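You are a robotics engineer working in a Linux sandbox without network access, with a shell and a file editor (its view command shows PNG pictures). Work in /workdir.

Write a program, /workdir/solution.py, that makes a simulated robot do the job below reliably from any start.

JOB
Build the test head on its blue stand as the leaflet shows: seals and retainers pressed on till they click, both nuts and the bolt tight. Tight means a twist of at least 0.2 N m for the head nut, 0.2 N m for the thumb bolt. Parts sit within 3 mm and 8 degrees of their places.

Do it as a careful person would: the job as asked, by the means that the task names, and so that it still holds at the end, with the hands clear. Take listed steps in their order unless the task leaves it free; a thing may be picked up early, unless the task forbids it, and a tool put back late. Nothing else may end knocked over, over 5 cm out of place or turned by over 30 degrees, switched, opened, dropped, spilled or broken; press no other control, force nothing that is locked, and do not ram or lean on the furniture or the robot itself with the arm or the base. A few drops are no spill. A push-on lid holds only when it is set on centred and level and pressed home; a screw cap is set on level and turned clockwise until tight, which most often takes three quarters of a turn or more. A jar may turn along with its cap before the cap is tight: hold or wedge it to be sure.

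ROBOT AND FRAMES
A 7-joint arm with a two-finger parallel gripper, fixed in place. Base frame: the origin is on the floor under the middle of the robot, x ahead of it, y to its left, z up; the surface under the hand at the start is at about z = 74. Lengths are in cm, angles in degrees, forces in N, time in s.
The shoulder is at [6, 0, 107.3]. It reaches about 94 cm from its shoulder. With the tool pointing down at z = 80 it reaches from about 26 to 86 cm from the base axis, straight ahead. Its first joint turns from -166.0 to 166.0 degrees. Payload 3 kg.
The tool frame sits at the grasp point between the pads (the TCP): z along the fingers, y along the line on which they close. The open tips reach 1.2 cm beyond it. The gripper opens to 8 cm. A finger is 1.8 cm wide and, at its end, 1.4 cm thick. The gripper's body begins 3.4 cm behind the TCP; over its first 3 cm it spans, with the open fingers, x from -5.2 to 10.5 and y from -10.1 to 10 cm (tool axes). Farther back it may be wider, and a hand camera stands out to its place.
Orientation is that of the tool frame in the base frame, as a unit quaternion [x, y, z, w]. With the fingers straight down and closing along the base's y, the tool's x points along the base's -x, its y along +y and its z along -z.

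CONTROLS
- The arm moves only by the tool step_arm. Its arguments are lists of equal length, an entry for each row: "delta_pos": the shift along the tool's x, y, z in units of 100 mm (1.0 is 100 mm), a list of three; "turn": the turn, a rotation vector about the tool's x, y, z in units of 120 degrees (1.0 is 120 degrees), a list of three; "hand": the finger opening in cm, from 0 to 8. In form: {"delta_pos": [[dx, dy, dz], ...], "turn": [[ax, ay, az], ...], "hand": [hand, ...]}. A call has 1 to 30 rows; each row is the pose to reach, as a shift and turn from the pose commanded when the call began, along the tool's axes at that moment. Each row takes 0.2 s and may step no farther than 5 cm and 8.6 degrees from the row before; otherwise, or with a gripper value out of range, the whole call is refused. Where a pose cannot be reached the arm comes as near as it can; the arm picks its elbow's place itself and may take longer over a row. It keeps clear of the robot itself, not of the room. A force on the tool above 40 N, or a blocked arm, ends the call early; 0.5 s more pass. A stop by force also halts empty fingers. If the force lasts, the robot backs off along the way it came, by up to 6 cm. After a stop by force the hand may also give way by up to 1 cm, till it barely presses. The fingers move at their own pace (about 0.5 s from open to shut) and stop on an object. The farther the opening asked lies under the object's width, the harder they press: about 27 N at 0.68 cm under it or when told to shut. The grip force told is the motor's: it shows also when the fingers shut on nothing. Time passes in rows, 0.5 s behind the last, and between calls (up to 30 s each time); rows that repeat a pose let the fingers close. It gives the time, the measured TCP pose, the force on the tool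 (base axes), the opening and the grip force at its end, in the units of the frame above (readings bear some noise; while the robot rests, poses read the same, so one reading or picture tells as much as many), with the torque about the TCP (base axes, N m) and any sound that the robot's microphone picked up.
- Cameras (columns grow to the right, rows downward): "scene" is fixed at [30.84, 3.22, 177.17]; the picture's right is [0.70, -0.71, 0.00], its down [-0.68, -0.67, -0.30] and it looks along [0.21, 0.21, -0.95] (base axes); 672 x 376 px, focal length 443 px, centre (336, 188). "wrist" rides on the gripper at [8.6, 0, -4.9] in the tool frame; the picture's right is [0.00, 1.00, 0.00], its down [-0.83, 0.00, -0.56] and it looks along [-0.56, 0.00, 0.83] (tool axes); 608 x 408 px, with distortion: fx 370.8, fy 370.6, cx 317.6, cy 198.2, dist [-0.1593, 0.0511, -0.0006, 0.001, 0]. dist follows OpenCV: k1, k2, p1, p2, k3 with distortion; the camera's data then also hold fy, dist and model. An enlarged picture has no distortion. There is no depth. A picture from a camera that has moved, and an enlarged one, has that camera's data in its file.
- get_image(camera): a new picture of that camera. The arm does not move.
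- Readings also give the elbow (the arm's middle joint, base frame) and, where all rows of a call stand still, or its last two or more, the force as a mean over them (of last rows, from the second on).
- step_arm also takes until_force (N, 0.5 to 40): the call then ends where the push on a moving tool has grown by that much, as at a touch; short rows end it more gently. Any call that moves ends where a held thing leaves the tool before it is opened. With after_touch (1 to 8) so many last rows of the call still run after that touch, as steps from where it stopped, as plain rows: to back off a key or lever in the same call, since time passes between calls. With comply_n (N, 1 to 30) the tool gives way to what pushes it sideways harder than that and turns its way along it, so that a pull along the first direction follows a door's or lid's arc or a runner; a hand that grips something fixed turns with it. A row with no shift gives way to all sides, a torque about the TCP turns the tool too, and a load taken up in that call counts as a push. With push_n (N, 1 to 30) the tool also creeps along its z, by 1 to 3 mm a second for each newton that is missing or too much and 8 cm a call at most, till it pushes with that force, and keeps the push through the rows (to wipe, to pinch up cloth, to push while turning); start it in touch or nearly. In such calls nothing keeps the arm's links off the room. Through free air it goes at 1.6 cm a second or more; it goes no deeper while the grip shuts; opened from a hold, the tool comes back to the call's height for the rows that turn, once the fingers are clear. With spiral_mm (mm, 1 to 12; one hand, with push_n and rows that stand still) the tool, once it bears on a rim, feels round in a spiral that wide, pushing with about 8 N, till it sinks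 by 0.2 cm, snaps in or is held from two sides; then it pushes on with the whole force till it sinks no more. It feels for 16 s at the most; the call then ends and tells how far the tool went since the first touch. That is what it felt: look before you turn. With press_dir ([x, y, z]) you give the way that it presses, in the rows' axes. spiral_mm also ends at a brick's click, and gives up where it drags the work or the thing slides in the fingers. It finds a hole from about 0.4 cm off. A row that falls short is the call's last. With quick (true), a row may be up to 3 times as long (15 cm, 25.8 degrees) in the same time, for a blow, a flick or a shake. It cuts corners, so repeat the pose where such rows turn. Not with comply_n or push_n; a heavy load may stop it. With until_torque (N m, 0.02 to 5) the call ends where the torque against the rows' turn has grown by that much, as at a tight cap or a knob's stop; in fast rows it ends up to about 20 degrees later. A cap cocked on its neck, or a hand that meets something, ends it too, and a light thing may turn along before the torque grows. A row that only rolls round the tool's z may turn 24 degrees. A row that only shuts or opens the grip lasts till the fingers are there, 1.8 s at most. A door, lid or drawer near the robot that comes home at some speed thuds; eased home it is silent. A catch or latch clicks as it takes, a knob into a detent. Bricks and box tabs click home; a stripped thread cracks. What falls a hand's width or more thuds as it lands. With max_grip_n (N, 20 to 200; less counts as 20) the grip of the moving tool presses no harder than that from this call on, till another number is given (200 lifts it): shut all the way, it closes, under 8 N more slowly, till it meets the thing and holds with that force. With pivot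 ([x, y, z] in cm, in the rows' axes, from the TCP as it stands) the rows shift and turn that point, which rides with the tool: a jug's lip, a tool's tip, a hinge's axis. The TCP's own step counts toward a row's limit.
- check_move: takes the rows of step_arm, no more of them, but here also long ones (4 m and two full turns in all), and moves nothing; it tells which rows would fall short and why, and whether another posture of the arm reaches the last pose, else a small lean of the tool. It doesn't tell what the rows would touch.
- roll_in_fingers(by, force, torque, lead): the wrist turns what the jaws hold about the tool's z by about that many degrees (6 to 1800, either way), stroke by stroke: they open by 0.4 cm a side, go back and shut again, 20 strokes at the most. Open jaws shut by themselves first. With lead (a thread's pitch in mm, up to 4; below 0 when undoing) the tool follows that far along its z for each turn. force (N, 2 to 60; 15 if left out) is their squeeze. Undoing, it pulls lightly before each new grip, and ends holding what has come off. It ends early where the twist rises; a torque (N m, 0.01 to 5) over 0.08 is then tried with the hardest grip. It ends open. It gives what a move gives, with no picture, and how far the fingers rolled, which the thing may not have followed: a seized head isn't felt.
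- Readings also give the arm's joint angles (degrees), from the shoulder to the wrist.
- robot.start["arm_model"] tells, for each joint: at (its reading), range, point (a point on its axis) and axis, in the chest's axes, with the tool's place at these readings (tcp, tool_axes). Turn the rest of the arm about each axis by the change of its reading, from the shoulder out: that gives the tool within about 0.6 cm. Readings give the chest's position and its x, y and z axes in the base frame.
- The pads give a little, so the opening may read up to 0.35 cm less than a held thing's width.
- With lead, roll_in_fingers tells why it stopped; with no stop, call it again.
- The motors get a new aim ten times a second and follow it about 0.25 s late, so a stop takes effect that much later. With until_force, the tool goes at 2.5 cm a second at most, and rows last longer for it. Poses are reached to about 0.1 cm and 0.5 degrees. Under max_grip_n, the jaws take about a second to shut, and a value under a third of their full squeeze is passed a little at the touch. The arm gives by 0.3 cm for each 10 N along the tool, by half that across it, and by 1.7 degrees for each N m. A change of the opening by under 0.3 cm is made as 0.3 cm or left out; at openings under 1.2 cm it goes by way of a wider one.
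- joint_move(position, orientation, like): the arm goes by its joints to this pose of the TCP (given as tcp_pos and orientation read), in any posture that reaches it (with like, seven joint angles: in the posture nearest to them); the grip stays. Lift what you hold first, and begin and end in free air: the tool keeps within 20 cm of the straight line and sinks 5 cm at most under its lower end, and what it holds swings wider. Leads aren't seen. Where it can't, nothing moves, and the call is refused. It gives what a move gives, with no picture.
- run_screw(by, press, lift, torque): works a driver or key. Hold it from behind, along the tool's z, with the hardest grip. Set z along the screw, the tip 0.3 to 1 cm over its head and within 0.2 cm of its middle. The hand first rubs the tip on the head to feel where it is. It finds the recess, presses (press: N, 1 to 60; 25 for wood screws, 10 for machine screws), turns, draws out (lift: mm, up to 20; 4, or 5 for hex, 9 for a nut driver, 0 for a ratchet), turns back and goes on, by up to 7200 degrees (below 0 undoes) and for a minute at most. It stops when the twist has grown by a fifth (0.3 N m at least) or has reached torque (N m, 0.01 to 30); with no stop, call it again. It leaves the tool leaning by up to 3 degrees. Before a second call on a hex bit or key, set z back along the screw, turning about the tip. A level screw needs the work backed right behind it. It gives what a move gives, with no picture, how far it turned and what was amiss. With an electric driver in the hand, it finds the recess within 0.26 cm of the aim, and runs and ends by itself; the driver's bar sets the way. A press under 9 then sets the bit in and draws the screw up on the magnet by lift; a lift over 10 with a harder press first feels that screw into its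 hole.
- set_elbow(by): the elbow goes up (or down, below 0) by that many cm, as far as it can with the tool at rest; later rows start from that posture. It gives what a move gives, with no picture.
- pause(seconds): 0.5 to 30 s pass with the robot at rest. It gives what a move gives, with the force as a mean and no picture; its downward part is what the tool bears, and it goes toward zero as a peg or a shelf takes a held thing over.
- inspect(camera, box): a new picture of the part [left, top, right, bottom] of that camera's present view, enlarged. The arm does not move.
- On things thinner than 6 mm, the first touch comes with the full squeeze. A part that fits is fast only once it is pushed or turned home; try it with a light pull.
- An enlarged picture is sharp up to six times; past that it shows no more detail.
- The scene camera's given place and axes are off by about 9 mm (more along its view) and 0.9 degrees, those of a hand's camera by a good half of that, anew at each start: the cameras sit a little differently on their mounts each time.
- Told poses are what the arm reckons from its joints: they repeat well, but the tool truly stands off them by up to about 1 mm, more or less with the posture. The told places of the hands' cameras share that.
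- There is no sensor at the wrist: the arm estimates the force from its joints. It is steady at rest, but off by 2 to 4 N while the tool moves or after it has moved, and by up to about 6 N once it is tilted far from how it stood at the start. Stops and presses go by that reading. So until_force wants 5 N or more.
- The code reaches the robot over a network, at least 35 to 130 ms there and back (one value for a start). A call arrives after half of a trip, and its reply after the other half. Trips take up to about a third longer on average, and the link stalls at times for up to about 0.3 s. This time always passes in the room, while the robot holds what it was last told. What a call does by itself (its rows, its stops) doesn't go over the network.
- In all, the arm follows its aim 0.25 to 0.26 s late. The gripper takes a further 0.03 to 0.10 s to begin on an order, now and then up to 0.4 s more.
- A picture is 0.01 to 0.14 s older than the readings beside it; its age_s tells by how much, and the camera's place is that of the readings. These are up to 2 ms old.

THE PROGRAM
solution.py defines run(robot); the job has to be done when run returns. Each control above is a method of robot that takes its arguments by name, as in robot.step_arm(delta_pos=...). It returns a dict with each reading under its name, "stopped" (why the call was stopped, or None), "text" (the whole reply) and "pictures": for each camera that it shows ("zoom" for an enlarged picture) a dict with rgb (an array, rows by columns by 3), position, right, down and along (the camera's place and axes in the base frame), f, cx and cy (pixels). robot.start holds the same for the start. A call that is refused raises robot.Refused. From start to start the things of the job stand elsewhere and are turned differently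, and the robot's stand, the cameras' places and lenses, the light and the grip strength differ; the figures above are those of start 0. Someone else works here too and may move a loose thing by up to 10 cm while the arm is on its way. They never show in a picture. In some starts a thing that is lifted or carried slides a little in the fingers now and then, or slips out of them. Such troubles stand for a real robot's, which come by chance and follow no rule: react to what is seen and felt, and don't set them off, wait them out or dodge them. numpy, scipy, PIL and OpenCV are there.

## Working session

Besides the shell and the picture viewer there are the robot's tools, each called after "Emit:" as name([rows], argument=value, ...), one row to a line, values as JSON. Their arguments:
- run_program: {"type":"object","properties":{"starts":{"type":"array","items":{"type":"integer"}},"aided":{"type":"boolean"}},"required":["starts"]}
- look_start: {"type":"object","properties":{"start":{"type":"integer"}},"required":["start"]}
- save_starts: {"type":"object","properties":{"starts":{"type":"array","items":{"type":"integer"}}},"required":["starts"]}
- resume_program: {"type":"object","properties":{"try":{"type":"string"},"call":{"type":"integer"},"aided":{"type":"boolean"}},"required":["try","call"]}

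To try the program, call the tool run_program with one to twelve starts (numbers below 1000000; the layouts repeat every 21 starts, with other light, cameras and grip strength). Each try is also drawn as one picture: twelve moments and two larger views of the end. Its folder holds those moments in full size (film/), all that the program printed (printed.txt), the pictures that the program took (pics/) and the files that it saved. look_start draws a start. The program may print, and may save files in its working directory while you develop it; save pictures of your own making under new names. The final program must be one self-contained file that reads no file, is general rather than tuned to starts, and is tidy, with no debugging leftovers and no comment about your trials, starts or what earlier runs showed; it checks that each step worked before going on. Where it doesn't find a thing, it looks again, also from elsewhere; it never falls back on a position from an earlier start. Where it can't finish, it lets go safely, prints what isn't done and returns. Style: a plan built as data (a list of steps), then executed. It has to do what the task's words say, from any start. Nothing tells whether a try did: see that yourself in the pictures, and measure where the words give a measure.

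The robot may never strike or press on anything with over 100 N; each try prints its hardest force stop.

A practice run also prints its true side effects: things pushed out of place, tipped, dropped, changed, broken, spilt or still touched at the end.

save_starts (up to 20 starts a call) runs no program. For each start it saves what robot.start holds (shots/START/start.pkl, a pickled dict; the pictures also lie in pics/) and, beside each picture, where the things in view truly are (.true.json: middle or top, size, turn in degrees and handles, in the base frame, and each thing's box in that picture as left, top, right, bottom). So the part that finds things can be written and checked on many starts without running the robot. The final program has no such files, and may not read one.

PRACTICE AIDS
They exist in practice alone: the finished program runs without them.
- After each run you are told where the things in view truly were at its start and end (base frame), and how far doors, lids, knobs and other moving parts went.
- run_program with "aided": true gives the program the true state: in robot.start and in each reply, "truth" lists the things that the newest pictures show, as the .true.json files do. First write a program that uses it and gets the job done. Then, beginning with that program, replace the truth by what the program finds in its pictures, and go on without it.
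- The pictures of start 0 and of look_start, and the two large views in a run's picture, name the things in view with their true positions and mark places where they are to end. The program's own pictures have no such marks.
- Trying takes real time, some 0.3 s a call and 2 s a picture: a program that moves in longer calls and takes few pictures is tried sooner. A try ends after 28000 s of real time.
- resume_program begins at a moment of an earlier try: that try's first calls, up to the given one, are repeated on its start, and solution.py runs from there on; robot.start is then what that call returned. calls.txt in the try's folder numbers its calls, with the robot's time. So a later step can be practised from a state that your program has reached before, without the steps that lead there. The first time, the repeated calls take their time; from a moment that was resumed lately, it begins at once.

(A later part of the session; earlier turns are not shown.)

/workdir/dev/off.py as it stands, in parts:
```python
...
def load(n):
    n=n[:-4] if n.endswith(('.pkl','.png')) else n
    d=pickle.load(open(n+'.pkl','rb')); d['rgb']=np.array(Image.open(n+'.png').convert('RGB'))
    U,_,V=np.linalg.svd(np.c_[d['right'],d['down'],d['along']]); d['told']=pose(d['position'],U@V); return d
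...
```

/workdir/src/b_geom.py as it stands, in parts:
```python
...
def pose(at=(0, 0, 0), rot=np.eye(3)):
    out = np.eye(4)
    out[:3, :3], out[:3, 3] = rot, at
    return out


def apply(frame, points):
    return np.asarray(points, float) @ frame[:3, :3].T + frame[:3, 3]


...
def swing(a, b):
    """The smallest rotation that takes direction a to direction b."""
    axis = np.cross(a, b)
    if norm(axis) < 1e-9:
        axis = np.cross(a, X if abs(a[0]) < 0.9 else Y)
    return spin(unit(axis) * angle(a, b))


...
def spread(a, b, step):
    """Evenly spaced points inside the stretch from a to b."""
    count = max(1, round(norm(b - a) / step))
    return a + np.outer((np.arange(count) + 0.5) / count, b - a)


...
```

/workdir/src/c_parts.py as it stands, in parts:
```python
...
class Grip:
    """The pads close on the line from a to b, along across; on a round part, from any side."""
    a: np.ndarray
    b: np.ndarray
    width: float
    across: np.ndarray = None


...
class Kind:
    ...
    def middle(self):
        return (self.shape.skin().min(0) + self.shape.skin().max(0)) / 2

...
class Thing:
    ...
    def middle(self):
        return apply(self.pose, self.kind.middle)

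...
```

View /tmp/a.png

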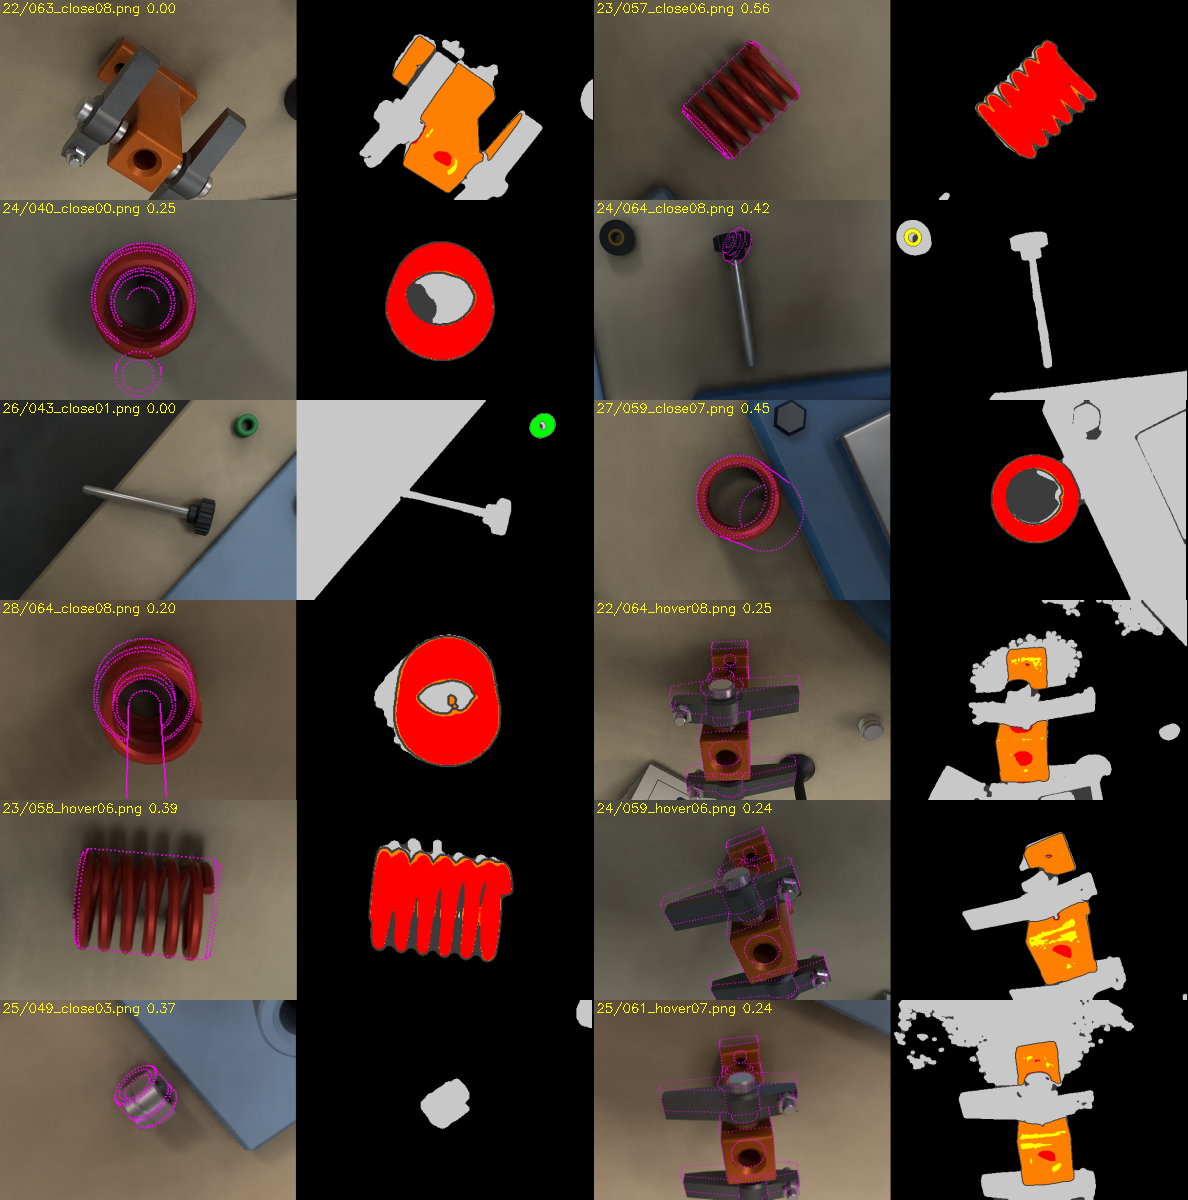

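```bash
cd /workdir; sed -i "s#st=pickle.load(open(run+'/end.pk','rb'))#st=dict(load(sorted(glob.glob(run+'/*_wide.png'))[0])['state'],start=pickle.load(open(RUNS[0]+'/end.pk','rb'))['start'])#" dev/t4.py; time OMP_NUM_THREADS=1 python3 dev/t4.py
```

```text
multiprocessing.pool.RemoteTraceback: 
"""
Traceback (most recent call last):
  File "/workdir/dev/t4.py", line 19, in work
    t0=time.time(); g=job.planner.building_grasp(p)
                      ~~~~~~~~~~~~~~~~~~~~~~~~~~^^^
  File "/workdir/src/i_grasps.py", line 129, in building_grasp
    costs += 6 * np.maximum(0, tools[:, 2, 3] - at[2] - 0.1)
numpy._core._exceptions._UFuncOutputCastingError: Cannot cast ufunc 'add' output from dtype('float64') to dtype('int64') with casting rule 'same_kind'
"""

The above exception was the direct cause of the following exception:

Traceback (most recent call last):
  File "/workdir/dev/t4.py", line 30, in <module>
    with Pool(2) as P: print('\n'.join(P.map(work,RUNS,1)))
                                       ~~~~~^^^^^^^^^^^^^
numpy._core._exceptions._UFuncOutputCastingError: Cannot cast ufunc 'add' output from dtype('float64') to dtype('int64') with casting rule 'same_kind'

real	0m55.216s
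user	1m45.677s
sys	0m1.314s
```

```bash
cd /workdir; sed -i 's/if kind.round else (0,)$/if kind.round else (0.0,)/' src/i_grasps.py; grep -n "0.0,)" src/i_grasps.py; time OMP_NUM_THREADS=1 python3 dev/t4.py
```

```text
126:            sides = (0, -0.25, 0.25, -0.5, 0.5) if kind.round else (0.0,)
21 (16) retainer r81 lean53 sc0.66: tilt 12>-30 w2.5 lean>11 drop -0.00 r51 0.8s
   seal r57 lean180 sc0.77: tilt 48>-30 w1.6 lean>102 drop 0.00 r51 9.6s
   retainer r89 lean0 sc0.00: tilt -18>-18 w2.5 lean>0 drop 0.00 r51 2.5s
22 (16) retainer r90 lean0 sc0.00: tilt -18>-18 w2.5 lean>0 drop 0.00 r64 1.5s
23 (16) retainer r87 lean0 sc0.00: tilt -12>-12 w2.5 lean>0 drop 0.00 r64 3.5s
   spring r55 lean80 sc0.53: tilt 36>-36 w2.4 lean>8 drop 0.00 r65 2.0s
24 (17) spring r78 lean96 sc0.55: tilt -18>54 w2.4 lean>168 drop 0.00 r66 0.6s
   bolt r46 lean83 sc0.42: tilt 18>12 w2.6 lean>89 drop 0.00 r68 0.3s
   head r54 lean0 sc0.80: tilt -24>-24 w5.6 lean>0 drop 0.00 r68 0.7s
25 (16) cap r82 lean158 sc0.40: BLOCKED by None 0.1s
   spring r92 lean0 sc0.00: tilt -24>-24 w2.4 lean>0 drop 0.00 r57 1.4s
26 (17) cap r94 lean0 sc0.00: tilt 36>36 w1.3 lean>0 drop 0.00 r47 1.6s
   valve r88 lean0 sc0.00: tilt -18>-18 w0.7 lean>0 drop 0.00 r64 1.5s
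27 (16) retainer r91 lean0 sc0.00: tilt -24>-24 w2.5 lean>0 drop 0.00 r50 1.7s
   spring r87 lean0 sc0.00: tilt -12>-12 w2.4 lean>0 drop 0.00 r65 0.9s
28 (16) head r87 lean0 sc0.52: BLOCKED by None 0.2s
31 (16) seal r79 lean90 sc0.61: tilt -12>48 w1.6 lean>30 drop 0.01 r65 0.3s
   spring r89 lean0 sc0.00: tilt -12>-12 w2.4 lean>0 drop 0.00 r63 2.0s
33 (16) seal r82 lean180 sc0.75: tilt 0>0 w1.6 lean>180 drop 0.00 r59 3.6s
   head r86 lean0 sc0.68: tilt -18>-18 w5.6 lean>0 drop 0.00 r65 0.3s
34 (17) seal r68 lean180 sc0.75: tilt 0>0 w1.6 lean>180 drop -0.00 r62 10.1s
35 (16) valve r87 lean0 sc0.00: tilt -24>-24 w0.7 lean>0 drop 0.00 r65 1.7s
36 (17) cap r76 lean180 sc0.72: tilt 0>0 w1.3 lean>180 drop 0.00 r48 9.8s
   bolt r85 lean79 sc0.56: tilt 0>-12 w2.6 lean>91 drop 0.00 r64 0.5s
   retainer r81 lean53 sc0.63: tilt 6>-30 w2.5 lean>17 drop 0.00 r48 0.8s
37 (16) spring r89 lean0 sc0.00: tilt -18>-18 w2.4 lean>0 drop 0.00 r65 1.1s
   retainer r60 lean48 sc0.73: tilt 42>-6 w2.5 lean>0 drop 0.00 r64 0.4s
   carrier r82 lean70 sc0.55: tilt -6>60 w2.2 lean>4 drop 0.00 r55 0.5s
   seal r86 lean0 sc0.00: tilt -6>-6 w1.6 lean>0 drop 0.00 r65 2.7s
38 (16) cap r88 lean0 sc0.00: tilt -12>-12 w1.3 lean>0 drop 0.00 r65 2.9s
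   cap r92 lean0 sc0.00: tilt -30>-30 w1.3 lean>0 drop 0.00 r64 2.3s
40 (16) carrier r87 lean0 sc0.65: tilt -6>-6 w1.9 lean>0 drop 0.00 r65 0.5s
   spring r62 lean79 sc0.56: tilt 42>-36 w2.4 lean>1 drop 0.00 r52 2.1s
   seal r93 lean0 sc0.00: tilt -30>-30 w1.6 lean>0 drop 0.00 r49 2.7s
   retainer r91 lean0 sc0.00: tilt -24>-24 w2.5 lean>0 drop 0.00 r58 3.0s
real	1m19.608s
user	2m23.778s
sys	0m1.924s
```

```bash
cd /workdir; python3 - <<'E'
p='/workdir/src/i_grasps.py'; s=open(p).read()
s=s.replace('''    lying = 4 + 3 + np.where(lean > 88, (lean - 88) / 8, (88 - lean) * kind.size / 60)
    costs = np.minimum(lying, 4 + 6.5 + (180 - lean) / 8)
''','''    lying = 7 + np.where(lean > 88, (lean - 88) / 7, (88 - lean) * kind.size / 60)
    costs = np.minimum(lying, 15 + (180 - lean) / 8)
''')
a=s.index("    def moving_grasp("); b=s.index("    def blocker(")
s=s[:a]+'''    def moving_grasp(self, part, *skipped):
        """The grasp that best serves to stand the part up, or else to bring it to a better place; or None."""
        best = (25, None)
        for rank, grip in enumerate(part.kind.grips):
            tools, costs = pinches(self.scene, part, grip)
            if not len(tools):
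                continue
            tilts, outcomes = releases(part, tools, grip.width + 1)
            for skew in (0, 7, 14) if norm(part.middle[:2]) > 78 else (0,):
                leaning = skewed(tools, skew)
                clear = raised(self.scene, leaning.copy(), grip.width + 0.8)
                lifts = clear[:, 2, 3] - leaning[:, 2, 3]
                totals = costs + outcomes + 0.5 * rank + skew / 4 + 6 * lifts
                keep = (totals < best[0]) & (lifts < 0.45)
                cost, i, grasp = self.grasp(part, grip, clear[keep], totals[keep], *skipped)
                if cost < best[0]:
                    best = cost, replace(grasp, tilt=tilts[keep][i])
        return best[1]

'''+s[b:]
s=s.replace('''def releases(''','''def skewed(tools, by):
    """The tool poses with the hand leant toward the robot, out of the plane of the pads."""
    pads = tools[:, :3, 3] + 0.7 * tools[:, :3, 2]
    outward = tools[:, :3, 1] * np.sign((tools[:, :2, 1] * pads[:, :2]).sum(1))[:, None]
    turns = Rotation.from_rotvec(np.cross(outward, Z) * by, degrees=True).as_matrix()
    tools = tools.copy()
    tools[:, :3, :3] = turns @ tools[:, :3, :3]
    tools[:, :3, 3] = pads - 0.7 * tools[:, :3, 2]
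    return tools


def squared(held, grip):
    """A part's pose in tool axes once the pads have pressed it square and centred."""
    line = apply(held, spread(grip.a, grip.b, 0.2))
    at = line[norm(line - Z * 0.5, axis=1).argmin()]
    if grip.across is None:
        turn = swing(held[:3, 2], held[:3, 2] * (1, 0, 1))
    else:
        across = held[:3, :3] @ grip.across
        turn = swing(across, Y * np.sign(across[1]))
    return pose(at * (1, 0, 1), turn) @ pose(-at) @ held


def releases(''')
s=s.replace('''    width: float
    opening: float
''','''    grip: Grip
    opening: float
''')
s=s.replace('''    def grasp(self, part, tools, costs, width, *skipped):
        openings = (width + 1.0, width + 0.5)''','''    def grasp(self, part, grip, tools, costs, *skipped):
        openings = (grip.width + 1.0, grip.width + 0.5)''').replace("Grasp(tools[i], width, openings[k])","Grasp(tools[i], grip, openings[k])")
s=s.replace("self.grasp(part, tools[keep], costs[keep], grip.width, *skipped)[2]","self.grasp(part, grip, tools[keep], costs[keep], *skipped)[2]")
s=s.replace("def grasp(self, part, grip,","def grasp(self, grip,").replace("self.grasp(part, grip,","self.grasp(grip,")
open(p,'w').write(s)
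p='/workdir/src/j_job.py'; s=open(p).read()
s=s.replace("grasp.width - 0.45 < arm.gap < grasp.width + 0.3","-0.45 < arm.gap - grasp.grip.width < 0.3 + grasp.grip.width / 20")
s=s.replace("replace(part, pose=inv(arm.tool) @ part.pose), arm.gap","replace(part, pose=squared(inv(arm.tool) @ part.pose, grasp.grip)), arm.gap")
open(p,'w').write(s)
E
sed -i 's/g\.width/g.grip.width/g; s/P.map(work,RUNS,1)/P.map(work,[r for r in RUNS if r[-2:] in sys.argv[1:]],1)/' dev/t4.py; OMP_NUM_THREADS=1 python3 dev/t4.py 25 28 33 34 36 21; dev/mk.sh
```

```text
21 (16) retainer r81 lean53 sc0.66: tilt 12>-30 w2.5 lean>11 drop -0.00 r51 0.8s
   seal r57 lean180 sc0.77: tilt 48>-30 w1.6 lean>102 drop 0.00 r51 4.5s
   retainer r89 lean0 sc0.00: tilt -18>-18 w2.5 lean>0 drop 0.00 r51 2.7s
25 (16) cap r82 lean158 sc0.40: BLOCKED by None 0.1s
   spring r92 lean0 sc0.00: tilt -24>-24 w2.4 lean>0 drop 0.00 r57 1.6s
28 (16) head r87 lean0 sc0.52: tilt 23>24 w5.6 lean>14 drop 0.00 r68 1.2s
33 (16) seal r82 lean180 sc0.75: tilt 48>-30 w1.6 lean>102 drop 0.00 r55 2.5s
   head r86 lean0 sc0.68: tilt -18>-18 w5.6 lean>0 drop 0.00 r65 0.5s
34 (17) seal r68 lean180 sc0.75: tilt 48>-30 w1.6 lean>102 drop 0.01 r62 2.1s
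36 (17) cap r76 lean180 sc0.72: tilt 48>-30 w1.3 lean>102 drop 0.06 r48 2.1s
   bolt r85 lean79 sc0.56: tilt 0>-12 w2.6 lean>91 drop 0.00 r64 0.5s
   retainer r81 lean53 sc0.63: tilt 6>-30 w2.5 lean>17 drop 0.00 r48 0.9s
```

Emit:
run_program(starts=[9,11], aided=true)

```text
start 9: the program ran to its end; ended at 1618 s after 852 calls; force stops 0; side effects: th bolt on the floor; picture: runs/031_start9/film.png
truly, at the start (base frame, cm): bright intake valve middle [17.5, 41.1, 78.5], turned 57.0 degrees; black exhaust valve middle [12.7, 58.9, 78.5], turned -165.0 degrees; cylinder head middle [31.6, 58.0, 76.4], turned -53.0 degrees; spring seat middle [35.0, 26.9, 75.8], turned -45.0 degrees; valve spring middle [43.0, 9.3, 75.6], turned -149.0 degrees; lash cap middle [43.2, 54.2, 74.5], turned 164.0 degrees; spring seat middle [39.2, 31.1, 75.8], turned -45.0 degrees; valve spring middle [54.8, 1.4, 75.6], turned -2.0 degrees; lash cap middle [59.6, 11.5, 74.5], turned 98.0 degrees; rocker carrier middle [67.9, 18.1, 77.7], turned -139.0 degrees; stem seal middle [57.1, 23.8, 75.3], turned -57.0 degrees; spring retainer middle [15.5, 34.7, 74.5], turned 94.0 degrees; head nut middle [22.8, 74.4, 74.7], turned -160.0 degrees; stem seal middle [23.0, 29.1, 74.5], turned -139.0 degrees; spring retainer middle [67.1, 30.8, 74.5], turned -4.0 degrees; head nut middle [6.8, 60.6, 74.7], turned -34.0 degrees
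truly, at the end (base frame, cm): cylinder head middle [26.9, 48.1, 80.0], turned -44.0 degrees; rocker carrier middle [27.7, 48.9, 84.9], turned -45.0 degrees; head nut middle [22.2, 52.8, 80.3], turned -132.0 degrees
put exhaust valve: the exhaust valve does not go down
tighten exhaust nut: row 1 steps farther than a row can; nothing moved
put exhaust stem seal: it slipped in the fingers
put exhaust stem seal: it slipped in the fingers
put thumb bolt: the thumb bolt can not be looked at
put thumb bolt: the thumb bolt can not be looked at
put thumb bolt: the thumb bolt can not be looked at
put thumb bolt: the thumb bolt can not be looked at
put thumb bolt: the thumb bolt can not be looked at
put thumb bolt: the thumb bolt can not be looked at
put thumb bolt: the thumb bolt can not be looked at
not done: put thumb bolt, tighten thumb bolt, withdraw

start 11: the program ran to its end; ended at 1228 s after 742 calls; force stops 0; side effects: none; picture: runs/031_start11/film.png
truly, at the start (base frame, cm): bright intake valve middle [36.9, 34.2, 78.5], turned -131.0 degrees; black exhaust valve middle [41.4, 51.8, 78.5], turned -157.0 degrees; cylinder head middle [27.2, 44.5, 76.4], turned 162.0 degrees; spring seat middle [55.6, 18.8, 75.8], turned -45.0 degrees; valve spring middle [74.1, 34.6, 75.6], turned 177.0 degrees; lash cap middle [52.7, 25.5, 74.5], turned -101.0 degrees; spring seat middle [59.9, 23.0, 75.8], turned -45.0 degrees; valve spring middle [68.2, 8.1, 76.4], turned -62.0 degrees; lash cap middle [46.3, 23.1, 74.5], turned -103.0 degrees; rocker carrier middle [64.6, 40.2, 77.7], turned -160.0 degrees; stem seal middle [63.6, 16.7, 75.3], turned 64.0 degrees; spring retainer middle [47.9, 30.1, 74.5], turned 97.0 degrees; head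 nut middle [44.2, 64.0, 74.7], turned 151.0 degrees; stem seal middle [42.4, 23.9, 74.5], turned 141.0 degrees; spring retainer middle [69.1, -5.8, 74.5], turned -47.0 degrees; head nut middle [21.4, 68.6, 74.7], turned 99.0 degrees
truly, at the end (base frame, cm): cylinder head middle [48.1, 40.9, 80.0], turned -45.0 degrees; spring seat middle [48.9, 38.8, 81.5], turned -50.0 degrees; valve spring middle [48.9, 38.8, 83.2], turned 159.0 degrees; spring seat middle [46.0, 41.7, 81.5], turned -51.0 degrees; valve spring middle [46.0, 41.8, 83.2], turned 1.0 degrees; rocker carrier middle [48.9, 41.8, 84.9], turned -45.0 degrees; spring retainer middle [49.0, 38.9, 85.0], turned 113.0 degrees; head nut middle [43.4, 45.7, 80.3], turned -160.0 degrees; spring retainer middle [46.0, 41.8, 85.0], turned 8.0 degrees; head nut middle [52.8, 36.3, 80.3], turned -32.0 degrees; thumb bolt middle [91.1, 34.8, 74.9], turned -106.0 degrees; kitting board middle [67.6, 18.0, 76.9], turned -45.0 degrees; leaflet middle [70.8, 64.2, 87.3], turned -38.0 degrees
tighten intake nut: row 1 steps farther than a row can; nothing moved
tighten intake nut: row 1 steps farther than a row can; nothing moved
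tighten exhaust nut: row 1 steps farther than a row can; nothing moved
put intake spring retainer: the fingers did not close on the spring retainer as meant
put exhaust spring retainer: the fingers did not close on the spring retainer as meant
put thumb bolt: no thumb bolt could be taken
put thumb bolt: no thumb bolt could be taken
put thumb bolt: no thumb bolt could be taken
put thumb bolt: no thumb bolt could be taken
put thumb bolt: no thumb bolt could be taken
put thumb bolt: no thumb bolt could be taken
put thumb bolt: no thumb bolt could be taken
not done: put thumb bolt, tighten thumb bolt, withdraw
```

```bash
cd /workdir; cat > dev/lg.sh <<'E'
#!/bin/bash
# lg.sh run from to [width]
cd /workdir; R=$(ls -d runs/$1* | tail -1); sed -n "/${2:-.}/,/${3:-zzzz}/p" $R/log.txt | sed -E "s/the commanded pose[^'\"]*//g; s/, 'stopped in row[^}]*//; s/np.float64\(([^)]*)\)/\1/g; s/^\[([0-9]+) [0-9]+ ([0-9]*)\]/\1 \2/; s/  +/ /g; s/\[ /[/g; s/ \]/]/g; s/\b0\./\./g; s/ \[\]$//" | cut -c1-${4:-170}
E
dev/lg.sh 031_start11 . "put intake spring seat" | grep -v "tell" | head -120
```

```text
0 ===== prepare 0
21 009 board .67 [67.59 18.1 73.99] -45.00471158660881
62 044 survey ['bolt .47', 'cap .60', 'cap .73', 'carrier .63', 'head .65', 'nut .46', 'nut .49', 'retainer .49', 'retainer .59', 'seal .77', 'seal .88', 'seat .77', 'sea
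63 044 SAVED s01 call 63
63 044 ===== put intake valve 0
65 045 measure intake valve .45 [.07 -.03 .] lean 0 | err [.05 . .02] t0
68 047 measure intake valve .39 [.01 -.01 -.01] lean 0 | err [.04 -.01 .01] t0
70 047 at grasp [.02 .02 .07] [. .2 .4] tilt 0 None
71 047 gripped intake valve .59 [-.6 .3 .3]
74 048 held intake valve .71 .71 .62 [-.05 .01 .05] [.17 -.26 -.] | err [.04 .06 -.04] t0
74 048 drift .75 [.01 .02 .01]
76 048 down [-.03 .02 -.04] [1.1 -.7 3.]
79 049 drift .73 [.02 . -.01]
79 049 on axis intake valve .44 .68 [-.04 -.04 -.11] lean .6 | err [.05 .01 -.12] t0
80 049 SAVED s02 call 80
80 049 ===== put exhaust valve 0
82 050 measure exhaust valve .40 [-. -.07 -.01] lean 0 | err [-.04 .01 -.01] t0
85 052 measure exhaust valve .45 [.05 .08 -.01] lean 0 | err [.02 .08 -.02] t0
87 052 at grasp [-.05 -.08 -.05] [.6 -.6 1.4] tilt 0 None
88 052 gripped exhaust valve .59 [.4 -.3 1.2]
91 053 held exhaust valve .79 .79 .73 [-.17 .04 .08] [-.18 .44 -.02] | err [.03 .16 -.13] t0
91 053 drift .73 [.01 -.01 -.01]
93 053 down [. .12 -.06] [.1 -.7 2.6]
96 054 drift .70 [.03 -.01 .01]
96 054 on axis exhaust valve .44 .83 [.03 .01 -.24] lean 1.0 | err [.15 .12 -.23] t0
98 055 drift .65 [.02 . -.]
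98 055 on axis exhaust valve .37 .76 [.01 .02 -.25] lean .5 | err [.1 .13 -.25] t0
100 056 drift .72 [-.01 .04 -.05]
100 056 on axis exhaust valve .35 .68 [-.06 -.01 .1] lean .9 | err [-.02 .11 .06] t0
101 056 SAVED s03 call 101
101 056 ===== put cylinder head 0
103 057 measure cylinder head .52 [.03 -.01 -.01] lean 0 | err [-.02 -. -.01] t0
106 059 measure cylinder head .48 [-.03 -.04 .01] lean 0 | err [-.05 -.05 -.01] t0
108 059 at grasp [. .02 -.11] [.1 -.3 -.1] tilt 0 None
109 059 gripped cylinder head 5.6 [1. -.9 -.1]
113 060 held cylinder head .64 .64 .64 [-.06 -.01 .07] [.11 -.31 -.16] | err [-.02 .04 -.01] t0
113 060 drift .69 [. . -.03]
115 060 down [.07 .01 1.28] [-.2 -.1 -4.1]
118 061 drift .64 [-.02 .03 -.05]
118 061 on axis cylinder head .41 .59 [.05 -.01 .02] lean .5 | err [-.04 .11 -.04] t0
119 061 SAVED s04 call 119
119 061 ===== put intake nut 0
121 062 measure head nut .61 [.04 . -.] lean 0 | err [-. -. .05] t0
124 064 measure head nut .58 [-.01 -.01 -.] lean 0 | err [-.01 -.01 .04] t0
126 064 at grasp [. -. .] [1.3 -.9 .2] tilt 0 None
127 064 gripped head nut 2.49 [.2 -.3 .]
130 065 held head nut .72 .72 .72 [-.05 -.02 -.] [-.3 .62 .] | err [-.03 .06 .] t0
130 065 drift .61 [.02 -. .02]
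132 065 down [-.04 .04 .74] [-1.5 -1.2 2.4]
135 066 drift .55 [.03 .02 .01]
135 066 on axis head nut .54 .73 [-.02 -.02 .76] lean 1.1 | err [-.01 .02 -.] t0
136 066 SAVED s05 call 136
136 066 ===== tighten intake nut 0
138 067 drift .57 [.01 .03 .01]
141 068 screw .75 .759 [.3 -.5 -.9] | err [-.02 .03 -.01] t0
147 069 screw .73 .556 [-.2 -.1 -1.2] | err [-.01 .03 -.02] t0
148 069 TROUBLE row 1 steps farther than a row can; nothing moved
150 069 ===== tighten intake nut 1
152 070 drift .56 [-. .03 -.01]
155 071 screw .77 .549 [-.2 .3 -.6] | err [-.04 .02 -.02] t0
161 072 screw .72 .368 [-.1 -.1 -.3] | err [-.03 .02 -.01] t0
167 073 screw .75 .163 [.5 .5 .6] | err [-.03 .02 -.01] t0
168 073 TROUBLE row 1 steps farther than a row can; nothing moved
170 073 ===== tighten intake nut 2
172 074 drift .58 [.01 .03 -.02]
175 075 screw .76 .168 [-.3 .1 -.4] | err [-.02 .02 -.01] t0
179 076 screw .78 .049 [.3 .1 -.1] | err [-.02 .02 -.02] t0
182 077 screw .74 .005 [. -.1 .6] | err [-.02 .02 .03] t0
185 078 screw .77 .006 [.7 -.2 .7] | err [-.02 .02 .03] t0
187 078 SAVED s06 call 187
187 078 ===== put exhaust nut 0
189 079 measure head nut .59 [.01 .04 .] lean 0 | err [-.02 .09 .04] t0
194 083 measure head nut .54 [-.01 .01 .] lean 0 | err [-.03 .09 .04] t0
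196 083 at grasp [-.01 -. -.05] [1. -.4 1.2] tilt 0 None
197 083 gripped head nut 2.49 [1.1 -.3 1.2]
200 084 held head nut .74 .74 .74 [-.05 -.01 .03] [.15 .03 -.] | err [-.03 -.09 -.03] t0
200 084 drift .59 [-.03 -.04 .01]
202 084 down [.01 .05 .76] [3.2 -1.4 5.6]
205 085 drift .53 [-.05 -.02 .02]
205 085 on axis head nut .54 .72 [.01 .01 .76] lean .9 | err [-.1 .03 .] t0
206 085 SAVED s07 call 206
206 085 ===== tighten exhaust nut 0
209 086 drift .62 [-.04 -.04 .01]
212 087 screw .72 .784 [.3 -.4 .1] | err [-.1 .02 .01] t0
218 088 screw .73 .595 [.5 -.3 .9] | err [-.1 .02 .02] t0
224 089 screw .75 .360 [.6 .3 .5] | err [-.1 .02 -.01] t0
225 089 TROUBLE row 1 steps farther than a row can; nothing moved
227 089 ===== tighten exhaust nut 1
229 090 drift .57 [-.01 -.04 .01]
232 091 screw .64 .374 [1.6 .6 .2] | err [-.08 .02 .] t0
238 092 screw .58 .199 [-.2 -.3 -.1] | err [-.08 .02 .03] t0
242 093 screw .49 .052 [.1 .4 -.8] | err [-.08 .02 -.02] t0
245 094 screw .44 .037 [.9 -.4 .3] | err [-.08 .02 .06] t0
247 094 SAVED s08 call 247
247 094 ===== align cylinder head 0
249 095 align .64 [. -.06 -.02] .13629024078287252 | err [-. .03 -.02] t0
251 096 align .63 [-.01 -.01 .01] .010976409806567724 | err [-.01 .01 -.02] t0
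252 096 SAVED s09 call 252
252 096 ===== put intake spring seat 0
254 097 measure spring seat .76 [.06 -.05 -.] lean 0 | err [.01 -.01 .05] t0
257 099 measure spring seat .69 [-.02 .01 -.01] lean 0 | err [-.01 -. .03] t0
259 099 at grasp [.01 -.06 -.02] [1. -.6 .9] tilt 0 None
260 099 gripped spring seat 2.52 [-.2 . -.1]
263 100 held spring seat .63 .63 .63 [-.09 -.04 .02] [-.02 -.54 -.01] | err [.05 -.06 -.02] t0
263 100 drift .58 [.04 -.01 -.01]
265 100 down [.02 .05 .61] [3.1 2.6 2.6]
268 101 drift .56 [.03 . -.01]
268 101 on axis spring seat .64 .71 [.05 -.01 .03] lean .6 | err [.03 -.07 .05] t0
269 101 SAVED s10 call 269
269 101 ===== put exhaust spring seat 0
271 102 measure spring seat .77 [.07 -.04 .] lean 0 | err [.06 -.04 .04] t0
274 104 measure spring seat .68 [-.04 -.03 .] lean 0 | err [.03 -.07 .04] t0
276 104 at grasp [-.01 -.02 .03] [.5 -.1 .4] tilt 0 None
277 104 gripped spring seat 2.52 [.6 -.3 .1]
280 105 held spring seat .63 .63 .63 [-.06 -.01 -.] [.46 -.41 .01] | err [.04 -.03 -.07] t0
280 105 drift .58 [.01 . .02]
282 105 down [.01 .05 .52] [1.8 .7 2.8]
285 106 drift .55 [-. .01 .04]
285 106 on axis spring seat .63 .71 [.02 -. -.01] lean .3 | err [.04 -.01 .05] t0
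286 106 SAVED s11 call 286
```

View /workdir/runs/031_start11/film.png

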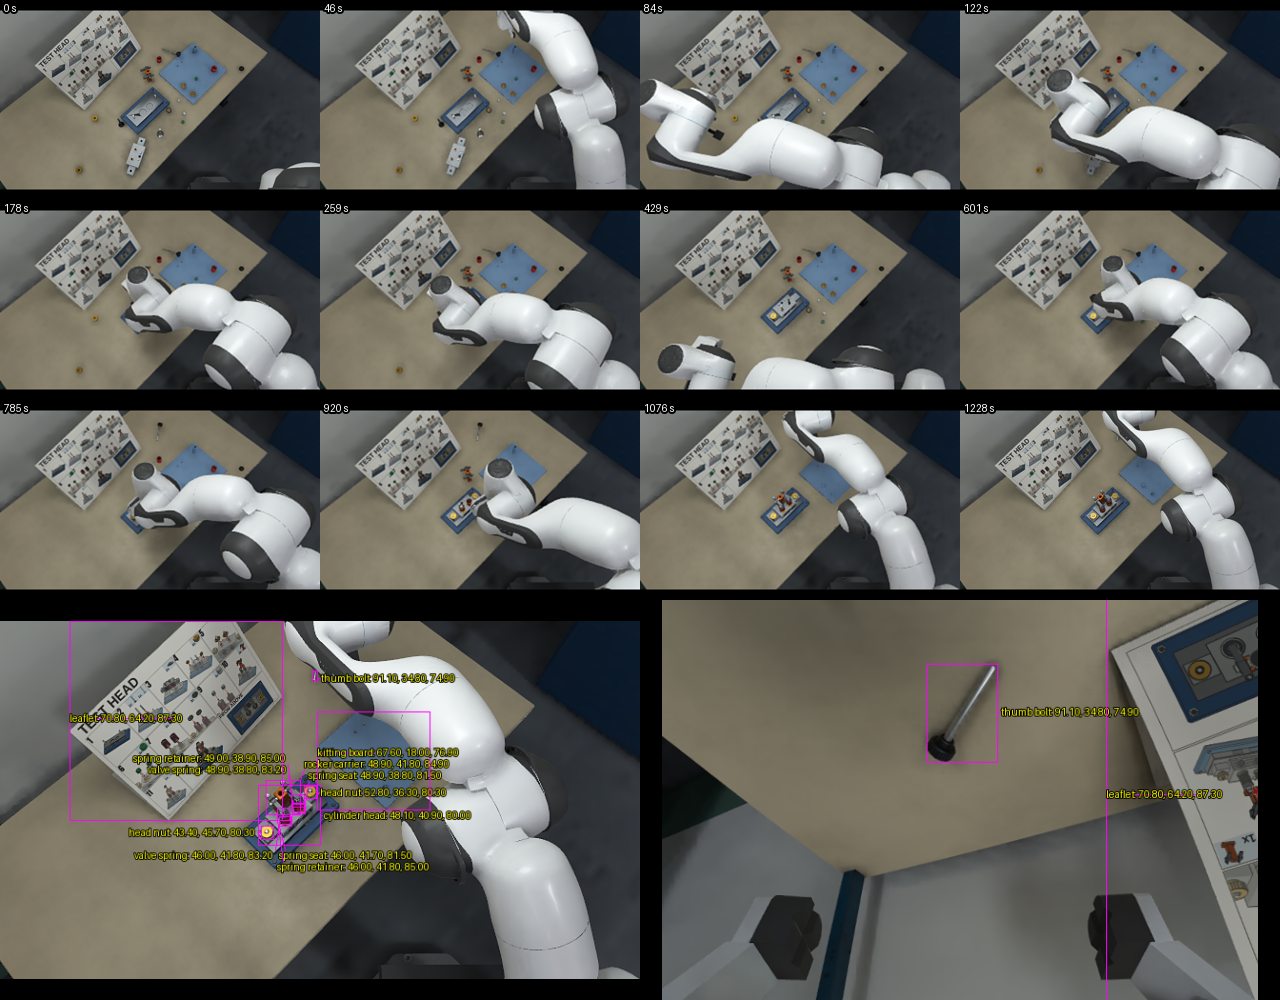

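```bash
cd /workdir; dev/lg.sh 031_start11 "put intake stem seal" "put thumb bolt 1" | grep -v -E "drift|SAVED|at grasp|measure.*err \[-?\.0?[0-9]? -?\.0?[0-9]? -?\.0?[0-9]?\] t0" | head -110; cat > dev/track.py <<'E'
import sys,glob,pickle,numpy as np
last=None
for f in sorted(glob.glob(glob.glob('/workdir/runs/'+sys.argv[1]+'*')[-1]+'/*.pkl')):
    d=pickle.load(open(f,'rb')); ts=[(t['centre'],t['tilt']) for t in d['truth'] or [] if sys.argv[2] in t['name'] and 'centre' in t]
    if ts and ts!=last: print(d['name'],ts); last=ts
    elif ts: seen=d['name']
E
python3 dev/track.py 031_start11 bolt;  python3 dev/track.py 031_start9 bolt
```

```text
286 106 ===== put intake stem seal 0
289 108 missed thumb bolt [78.82 28.61 75.28]
291 110 tell [96.53 34.54] retainer .37/73 cap .26/36 valve .35/98 valve .32/96 bolt .52/84 seat .16/21
296 111 gripped stem seal 1.46 [.8 . .5]
299 112 held stem seal .69 .69 .69 [-.09 -.01 .05] [.14 -.75 .] | err [.05 .1 -.04] t0
301 112 >> step_arm {'stopped': 'row 17: FORCE'}
301 112 down [.02 .08 .07] [.2 -.4 .8]
304 113 on axis stem seal .69 .73 [.04 -.01 .13] lean .2 | err [.02 .03 -.06] t0
305 113 ===== press intake stem seal 0
310 114 >> step_arm {'stopped': 'row 6: FORCE'}
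311 114 push 14 .13 [-3.2 -2.5 13.3]
312 114 >> step_arm {'heard': 'snap'}
312 114 push 24 -.00 [-5.7 -5.2 23.6]
316 114 ===== put exhaust stem seal 0
324 117 gripped stem seal 1.4 [.2 -.4 1.3]
327 118 held stem seal .71 .71 .71 [-.08 .01 .06] [.03 -.92 -.01] | err [.08 .02 .02] t0
329 118 down [.03 .09 .1] [.9 .3 2.5]
332 119 on axis stem seal .68 .75 [-.02 .02 .1] lean .5 | err [.03 .03 -.02] t0
333 119 ===== press exhaust stem seal 0
338 120 >> step_arm {'stopped': 'row 6: FORCE'}
339 120 >> step_arm {'heard': 'snap'}
339 120 push 14 -.01 [-3.2 -5.1 13.9]
343 120 ===== put intake valve spring 0
351 123 gripped valve spring 2.27 [.4 . .6]
354 124 held valve spring .69 .67 .67 [-.27 -. .22] [.58 -2.26 .01] | err [.01 .23 -.23] t2
356 124 >> step_arm {'stopped': 'row 17: FORCE'}
356 124 down [-.06 .05 1.26] [-.7 -.2 2.3]
358 125 held valve spring .70 .70 .70 [-.03 -.04 .03] [.09 -1.7 .07] | err [.09 .33 -.22] t4
360 125 >> step_arm {'stopped': 'row 18: FORCE'}
360 125 down [-.05 .05 1.28] [.3 .2 1.1]
361 125 >> step_arm {'stopped': 'row 5: it sank and bears again, or is held from two sides', 'the tool went since the first touch': [.26, .26, -1.44]}
361 125 felt [-.07 .43 -.19] [1.1 .2 1.7]
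366 126 on axis valve spring .76 .74 [.06 .05 .01] lean .9 | err [.03 -.01 -.06] t0
367 126 ===== put exhaust valve spring 0
375 129 gripped valve spring 2.35 [.3 -.4 1.2]
378 130 held valve spring .63 .61 .62 [-.13 .01 .13] [-.34 -1.42 -.03] | err [.05 .03 -.11] t1
380 130 down [.02 .02 -.01] [.9 -.8 3.2]
384 131 on axis valve spring .68 .72 [-.03 -.04 -.09] lean 1.6 | err [.03 -.01 -.13] t0
385 131 ===== put intake spring retainer 0
393 134 gripped spring retainer .0 [.4 -.1 1.]
394 134 TROUBLE the fingers did not close on the spring retainer as meant
396 134 ===== put intake spring retainer 1
405 137 gripped spring retainer 2.3 [1.1 -.2 .1]
408 138 held spring retainer .71 .71 .71 [-.09 -.03 .04] [-.21 -1.33 -.] | err [.13 .09 -.05] t0
410 138 down [.02 -. .12] [1.1 .6 4.3]
413 139 on axis spring retainer .58 .79 [.01 .05 .16] lean .6 | err [.04 -.02 -.02] t0
414 139 ===== press intake spring retainer 0
420 140 >> step_arm {'stopped': 'row 7: FORCE'}
421 140 push 14 .02 [-2.7 -3.9 13.7]
422 140 >> step_arm {'heard': 'snap'}
422 140 push 24 -.06 [-6. -6.6 24.]
426 140 ===== put exhaust spring retainer 0
428 141 measure spring retainer .44 [.28 2.18 2.42] lean 120 | err [-1.68 10.64 1.69] t0
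430 143 tell [49.89 21.42] seat .31/0 nut .27/62
432 145 tell [49.7 21.43] retainer .65/0 cap .25/115 valve .28/0 valve .24/100 bolt .40/180 seat .31/0
434 146 measure spring retainer .40 [-.62 .46 -.09] lean 128 | err [-2.28 11.13 1.55] t0
437 146 gripped spring retainer .0 [.1 -.1 1.9]
438 146 TROUBLE the fingers did not close on the spring retainer as meant
440 146 ===== put exhaust spring retainer 1
448 149 gripped spring retainer 2.3 [.1 .2 1.1]
451 150 held spring retainer .75 .75 .75 [-.1 -.03 .06] [-.06 -.79 .] | err [.1 -.01 -.02] t0
453 150 down [.01 .04 .04] [1.9 -.7 1.8]
456 151 on axis spring retainer .52 .73 [.01 .01 .05] lean .3 | err [.05 -.01 -.02] t0
457 151 ===== press exhaust spring retainer 0
462 152 >> step_arm {'stopped': 'row 7: FORCE'}
463 152 >> step_arm {'heard': 'snap'}
463 152 push 14 -.06 [-2.5 -4. 13.9]
467 152 ===== put intake lash cap 0
475 155 gripped lash cap 1.18 [.4 . 1.7]
478 156 held lash cap .82 .82 .82 [.03 -. -.06] [-.28 1.22 .01] | err [-.03 -.11 .04] t0
480 156 down [-.01 . .09] [-.2 -2.1 6.5]
483 157 on axis lash cap .76 .80 [-.02 -.03 .09] lean .5 | err [-.02 -.05 .1] t0
484 157 ===== put exhaust lash cap 0
492 160 gripped lash cap 1.18 [-1.6 . 1.]
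495 161 held lash cap .81 .81 .81 [.02 -.04 -.04] [-.31 1.7 .] | err [-.02 -.09 .02] t0
497 161 down [.02 .03 .] [-1. .3 3.8]
500 162 on axis lash cap .76 .74 [-.01 -.02 .08] lean .6 | err [-.09 -.06 .13] t0
501 162 ===== put rocker carrier 0
509 165 gripped rocker carrier 1.99 [.2 .3 1.1]
512 166 held rocker carrier .44 .66 .65 [-.15 -.02 -.01] [-.04 .78 -.22] | err [-.06 .11 .05] t1
514 166 down [-.03 . .05] [.2 -1.2 2.7]
517 167 on axis rocker carrier .55 .68 [. .01 -.] lean .2 | err [-.01 .03 -.02] t0
518 167 ===== put thumb bolt 0
520 168 measure thumb bolt .43 [-.04 -.04 -.02] lean 84 
521 169 blocker None
523 170 measure thumb bolt .43 [.02 .03 -.] lean 84 
524 171 blocker None
526 172 measure thumb bolt .42 [.01 . .02] lean 84 
527 173 blocker None
529 174 measure thumb bolt .43 [-.04 -.03 -.] lean 84 
530 175 blocker None
532 176 measure thumb bolt .43 [.03 -.01 -.02] lean 84 
533 177 blocker None
535 178 measure thumb bolt .43 [-.03 .03 .] lean 84 
536 179 blocker None
538 180 measure thumb bolt .42 [-.01 .01 .01] lean 84 
539 181 blocker None
541 182 measure thumb bolt .42 [.02 -. -.01] lean 84 
542 183 blocker None
544 184 measure thumb bolt .43 [-.01 -.02 -.] lean 84 
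545 185 blocker None
547 186 measure thumb bolt .43 [-.01 -. -.01] lean 84 
548 187 blocker None
548 187 TROUBLE no thumb bolt could be taken
550 187 ===== put thumb bolt 1
```

```bash
cd /workdir; ls; wc -l src/*.py; cat dev/mk.sh; cat dev/lg.sh
```

```text
dev
pics
runs
shots
solution.py
src
start0
    16 src/a_head.py
   229 src/b_geom.py
   198 src/c_parts.py
   201 src/d_view.py
   124 src/e_arm.py
   164 src/f_scene.py
    68 src/g_eye.py
   145 src/h_parts_finding.py
   311 src/h_sight.py
   205 src/i_grasps.py
   347 src/j_job.py
    60 src/k_plan.py
  2068 total
#!/bin/bash
# mk.sh [stop step] [resume state]
cd /workdir; R=None; [ -n "$2" ] && R="'$2'"; echo "STOP, RESUME = ${1:-99}, $R" > /tmp/opt.py; dev/build.sh dev/devlib.py /tmp/opt.py dev/go.py
#!/bin/bash
# lg.sh run from to [width]
cd /workdir; R=$(ls -d runs/$1* | tail -1); sed -n "/${2:-.}/,/${3:-zzzz}/p" $R/log.txt | sed -E "s/the commanded pose[^'\"]*//g; s/, 'stopped in row[^}]*//; s/np.float64\(([^)]*)\)/\1/g; s/^\[([0-9]+) [0-9]+ ([0-9]*)\]/\1 \2/; s/  +/ /g; s/\[ /[/g; s/ \]/]/g; s/\b0\./\./g; s/ \[\]$//" | cut -c1-${4:-170}
```

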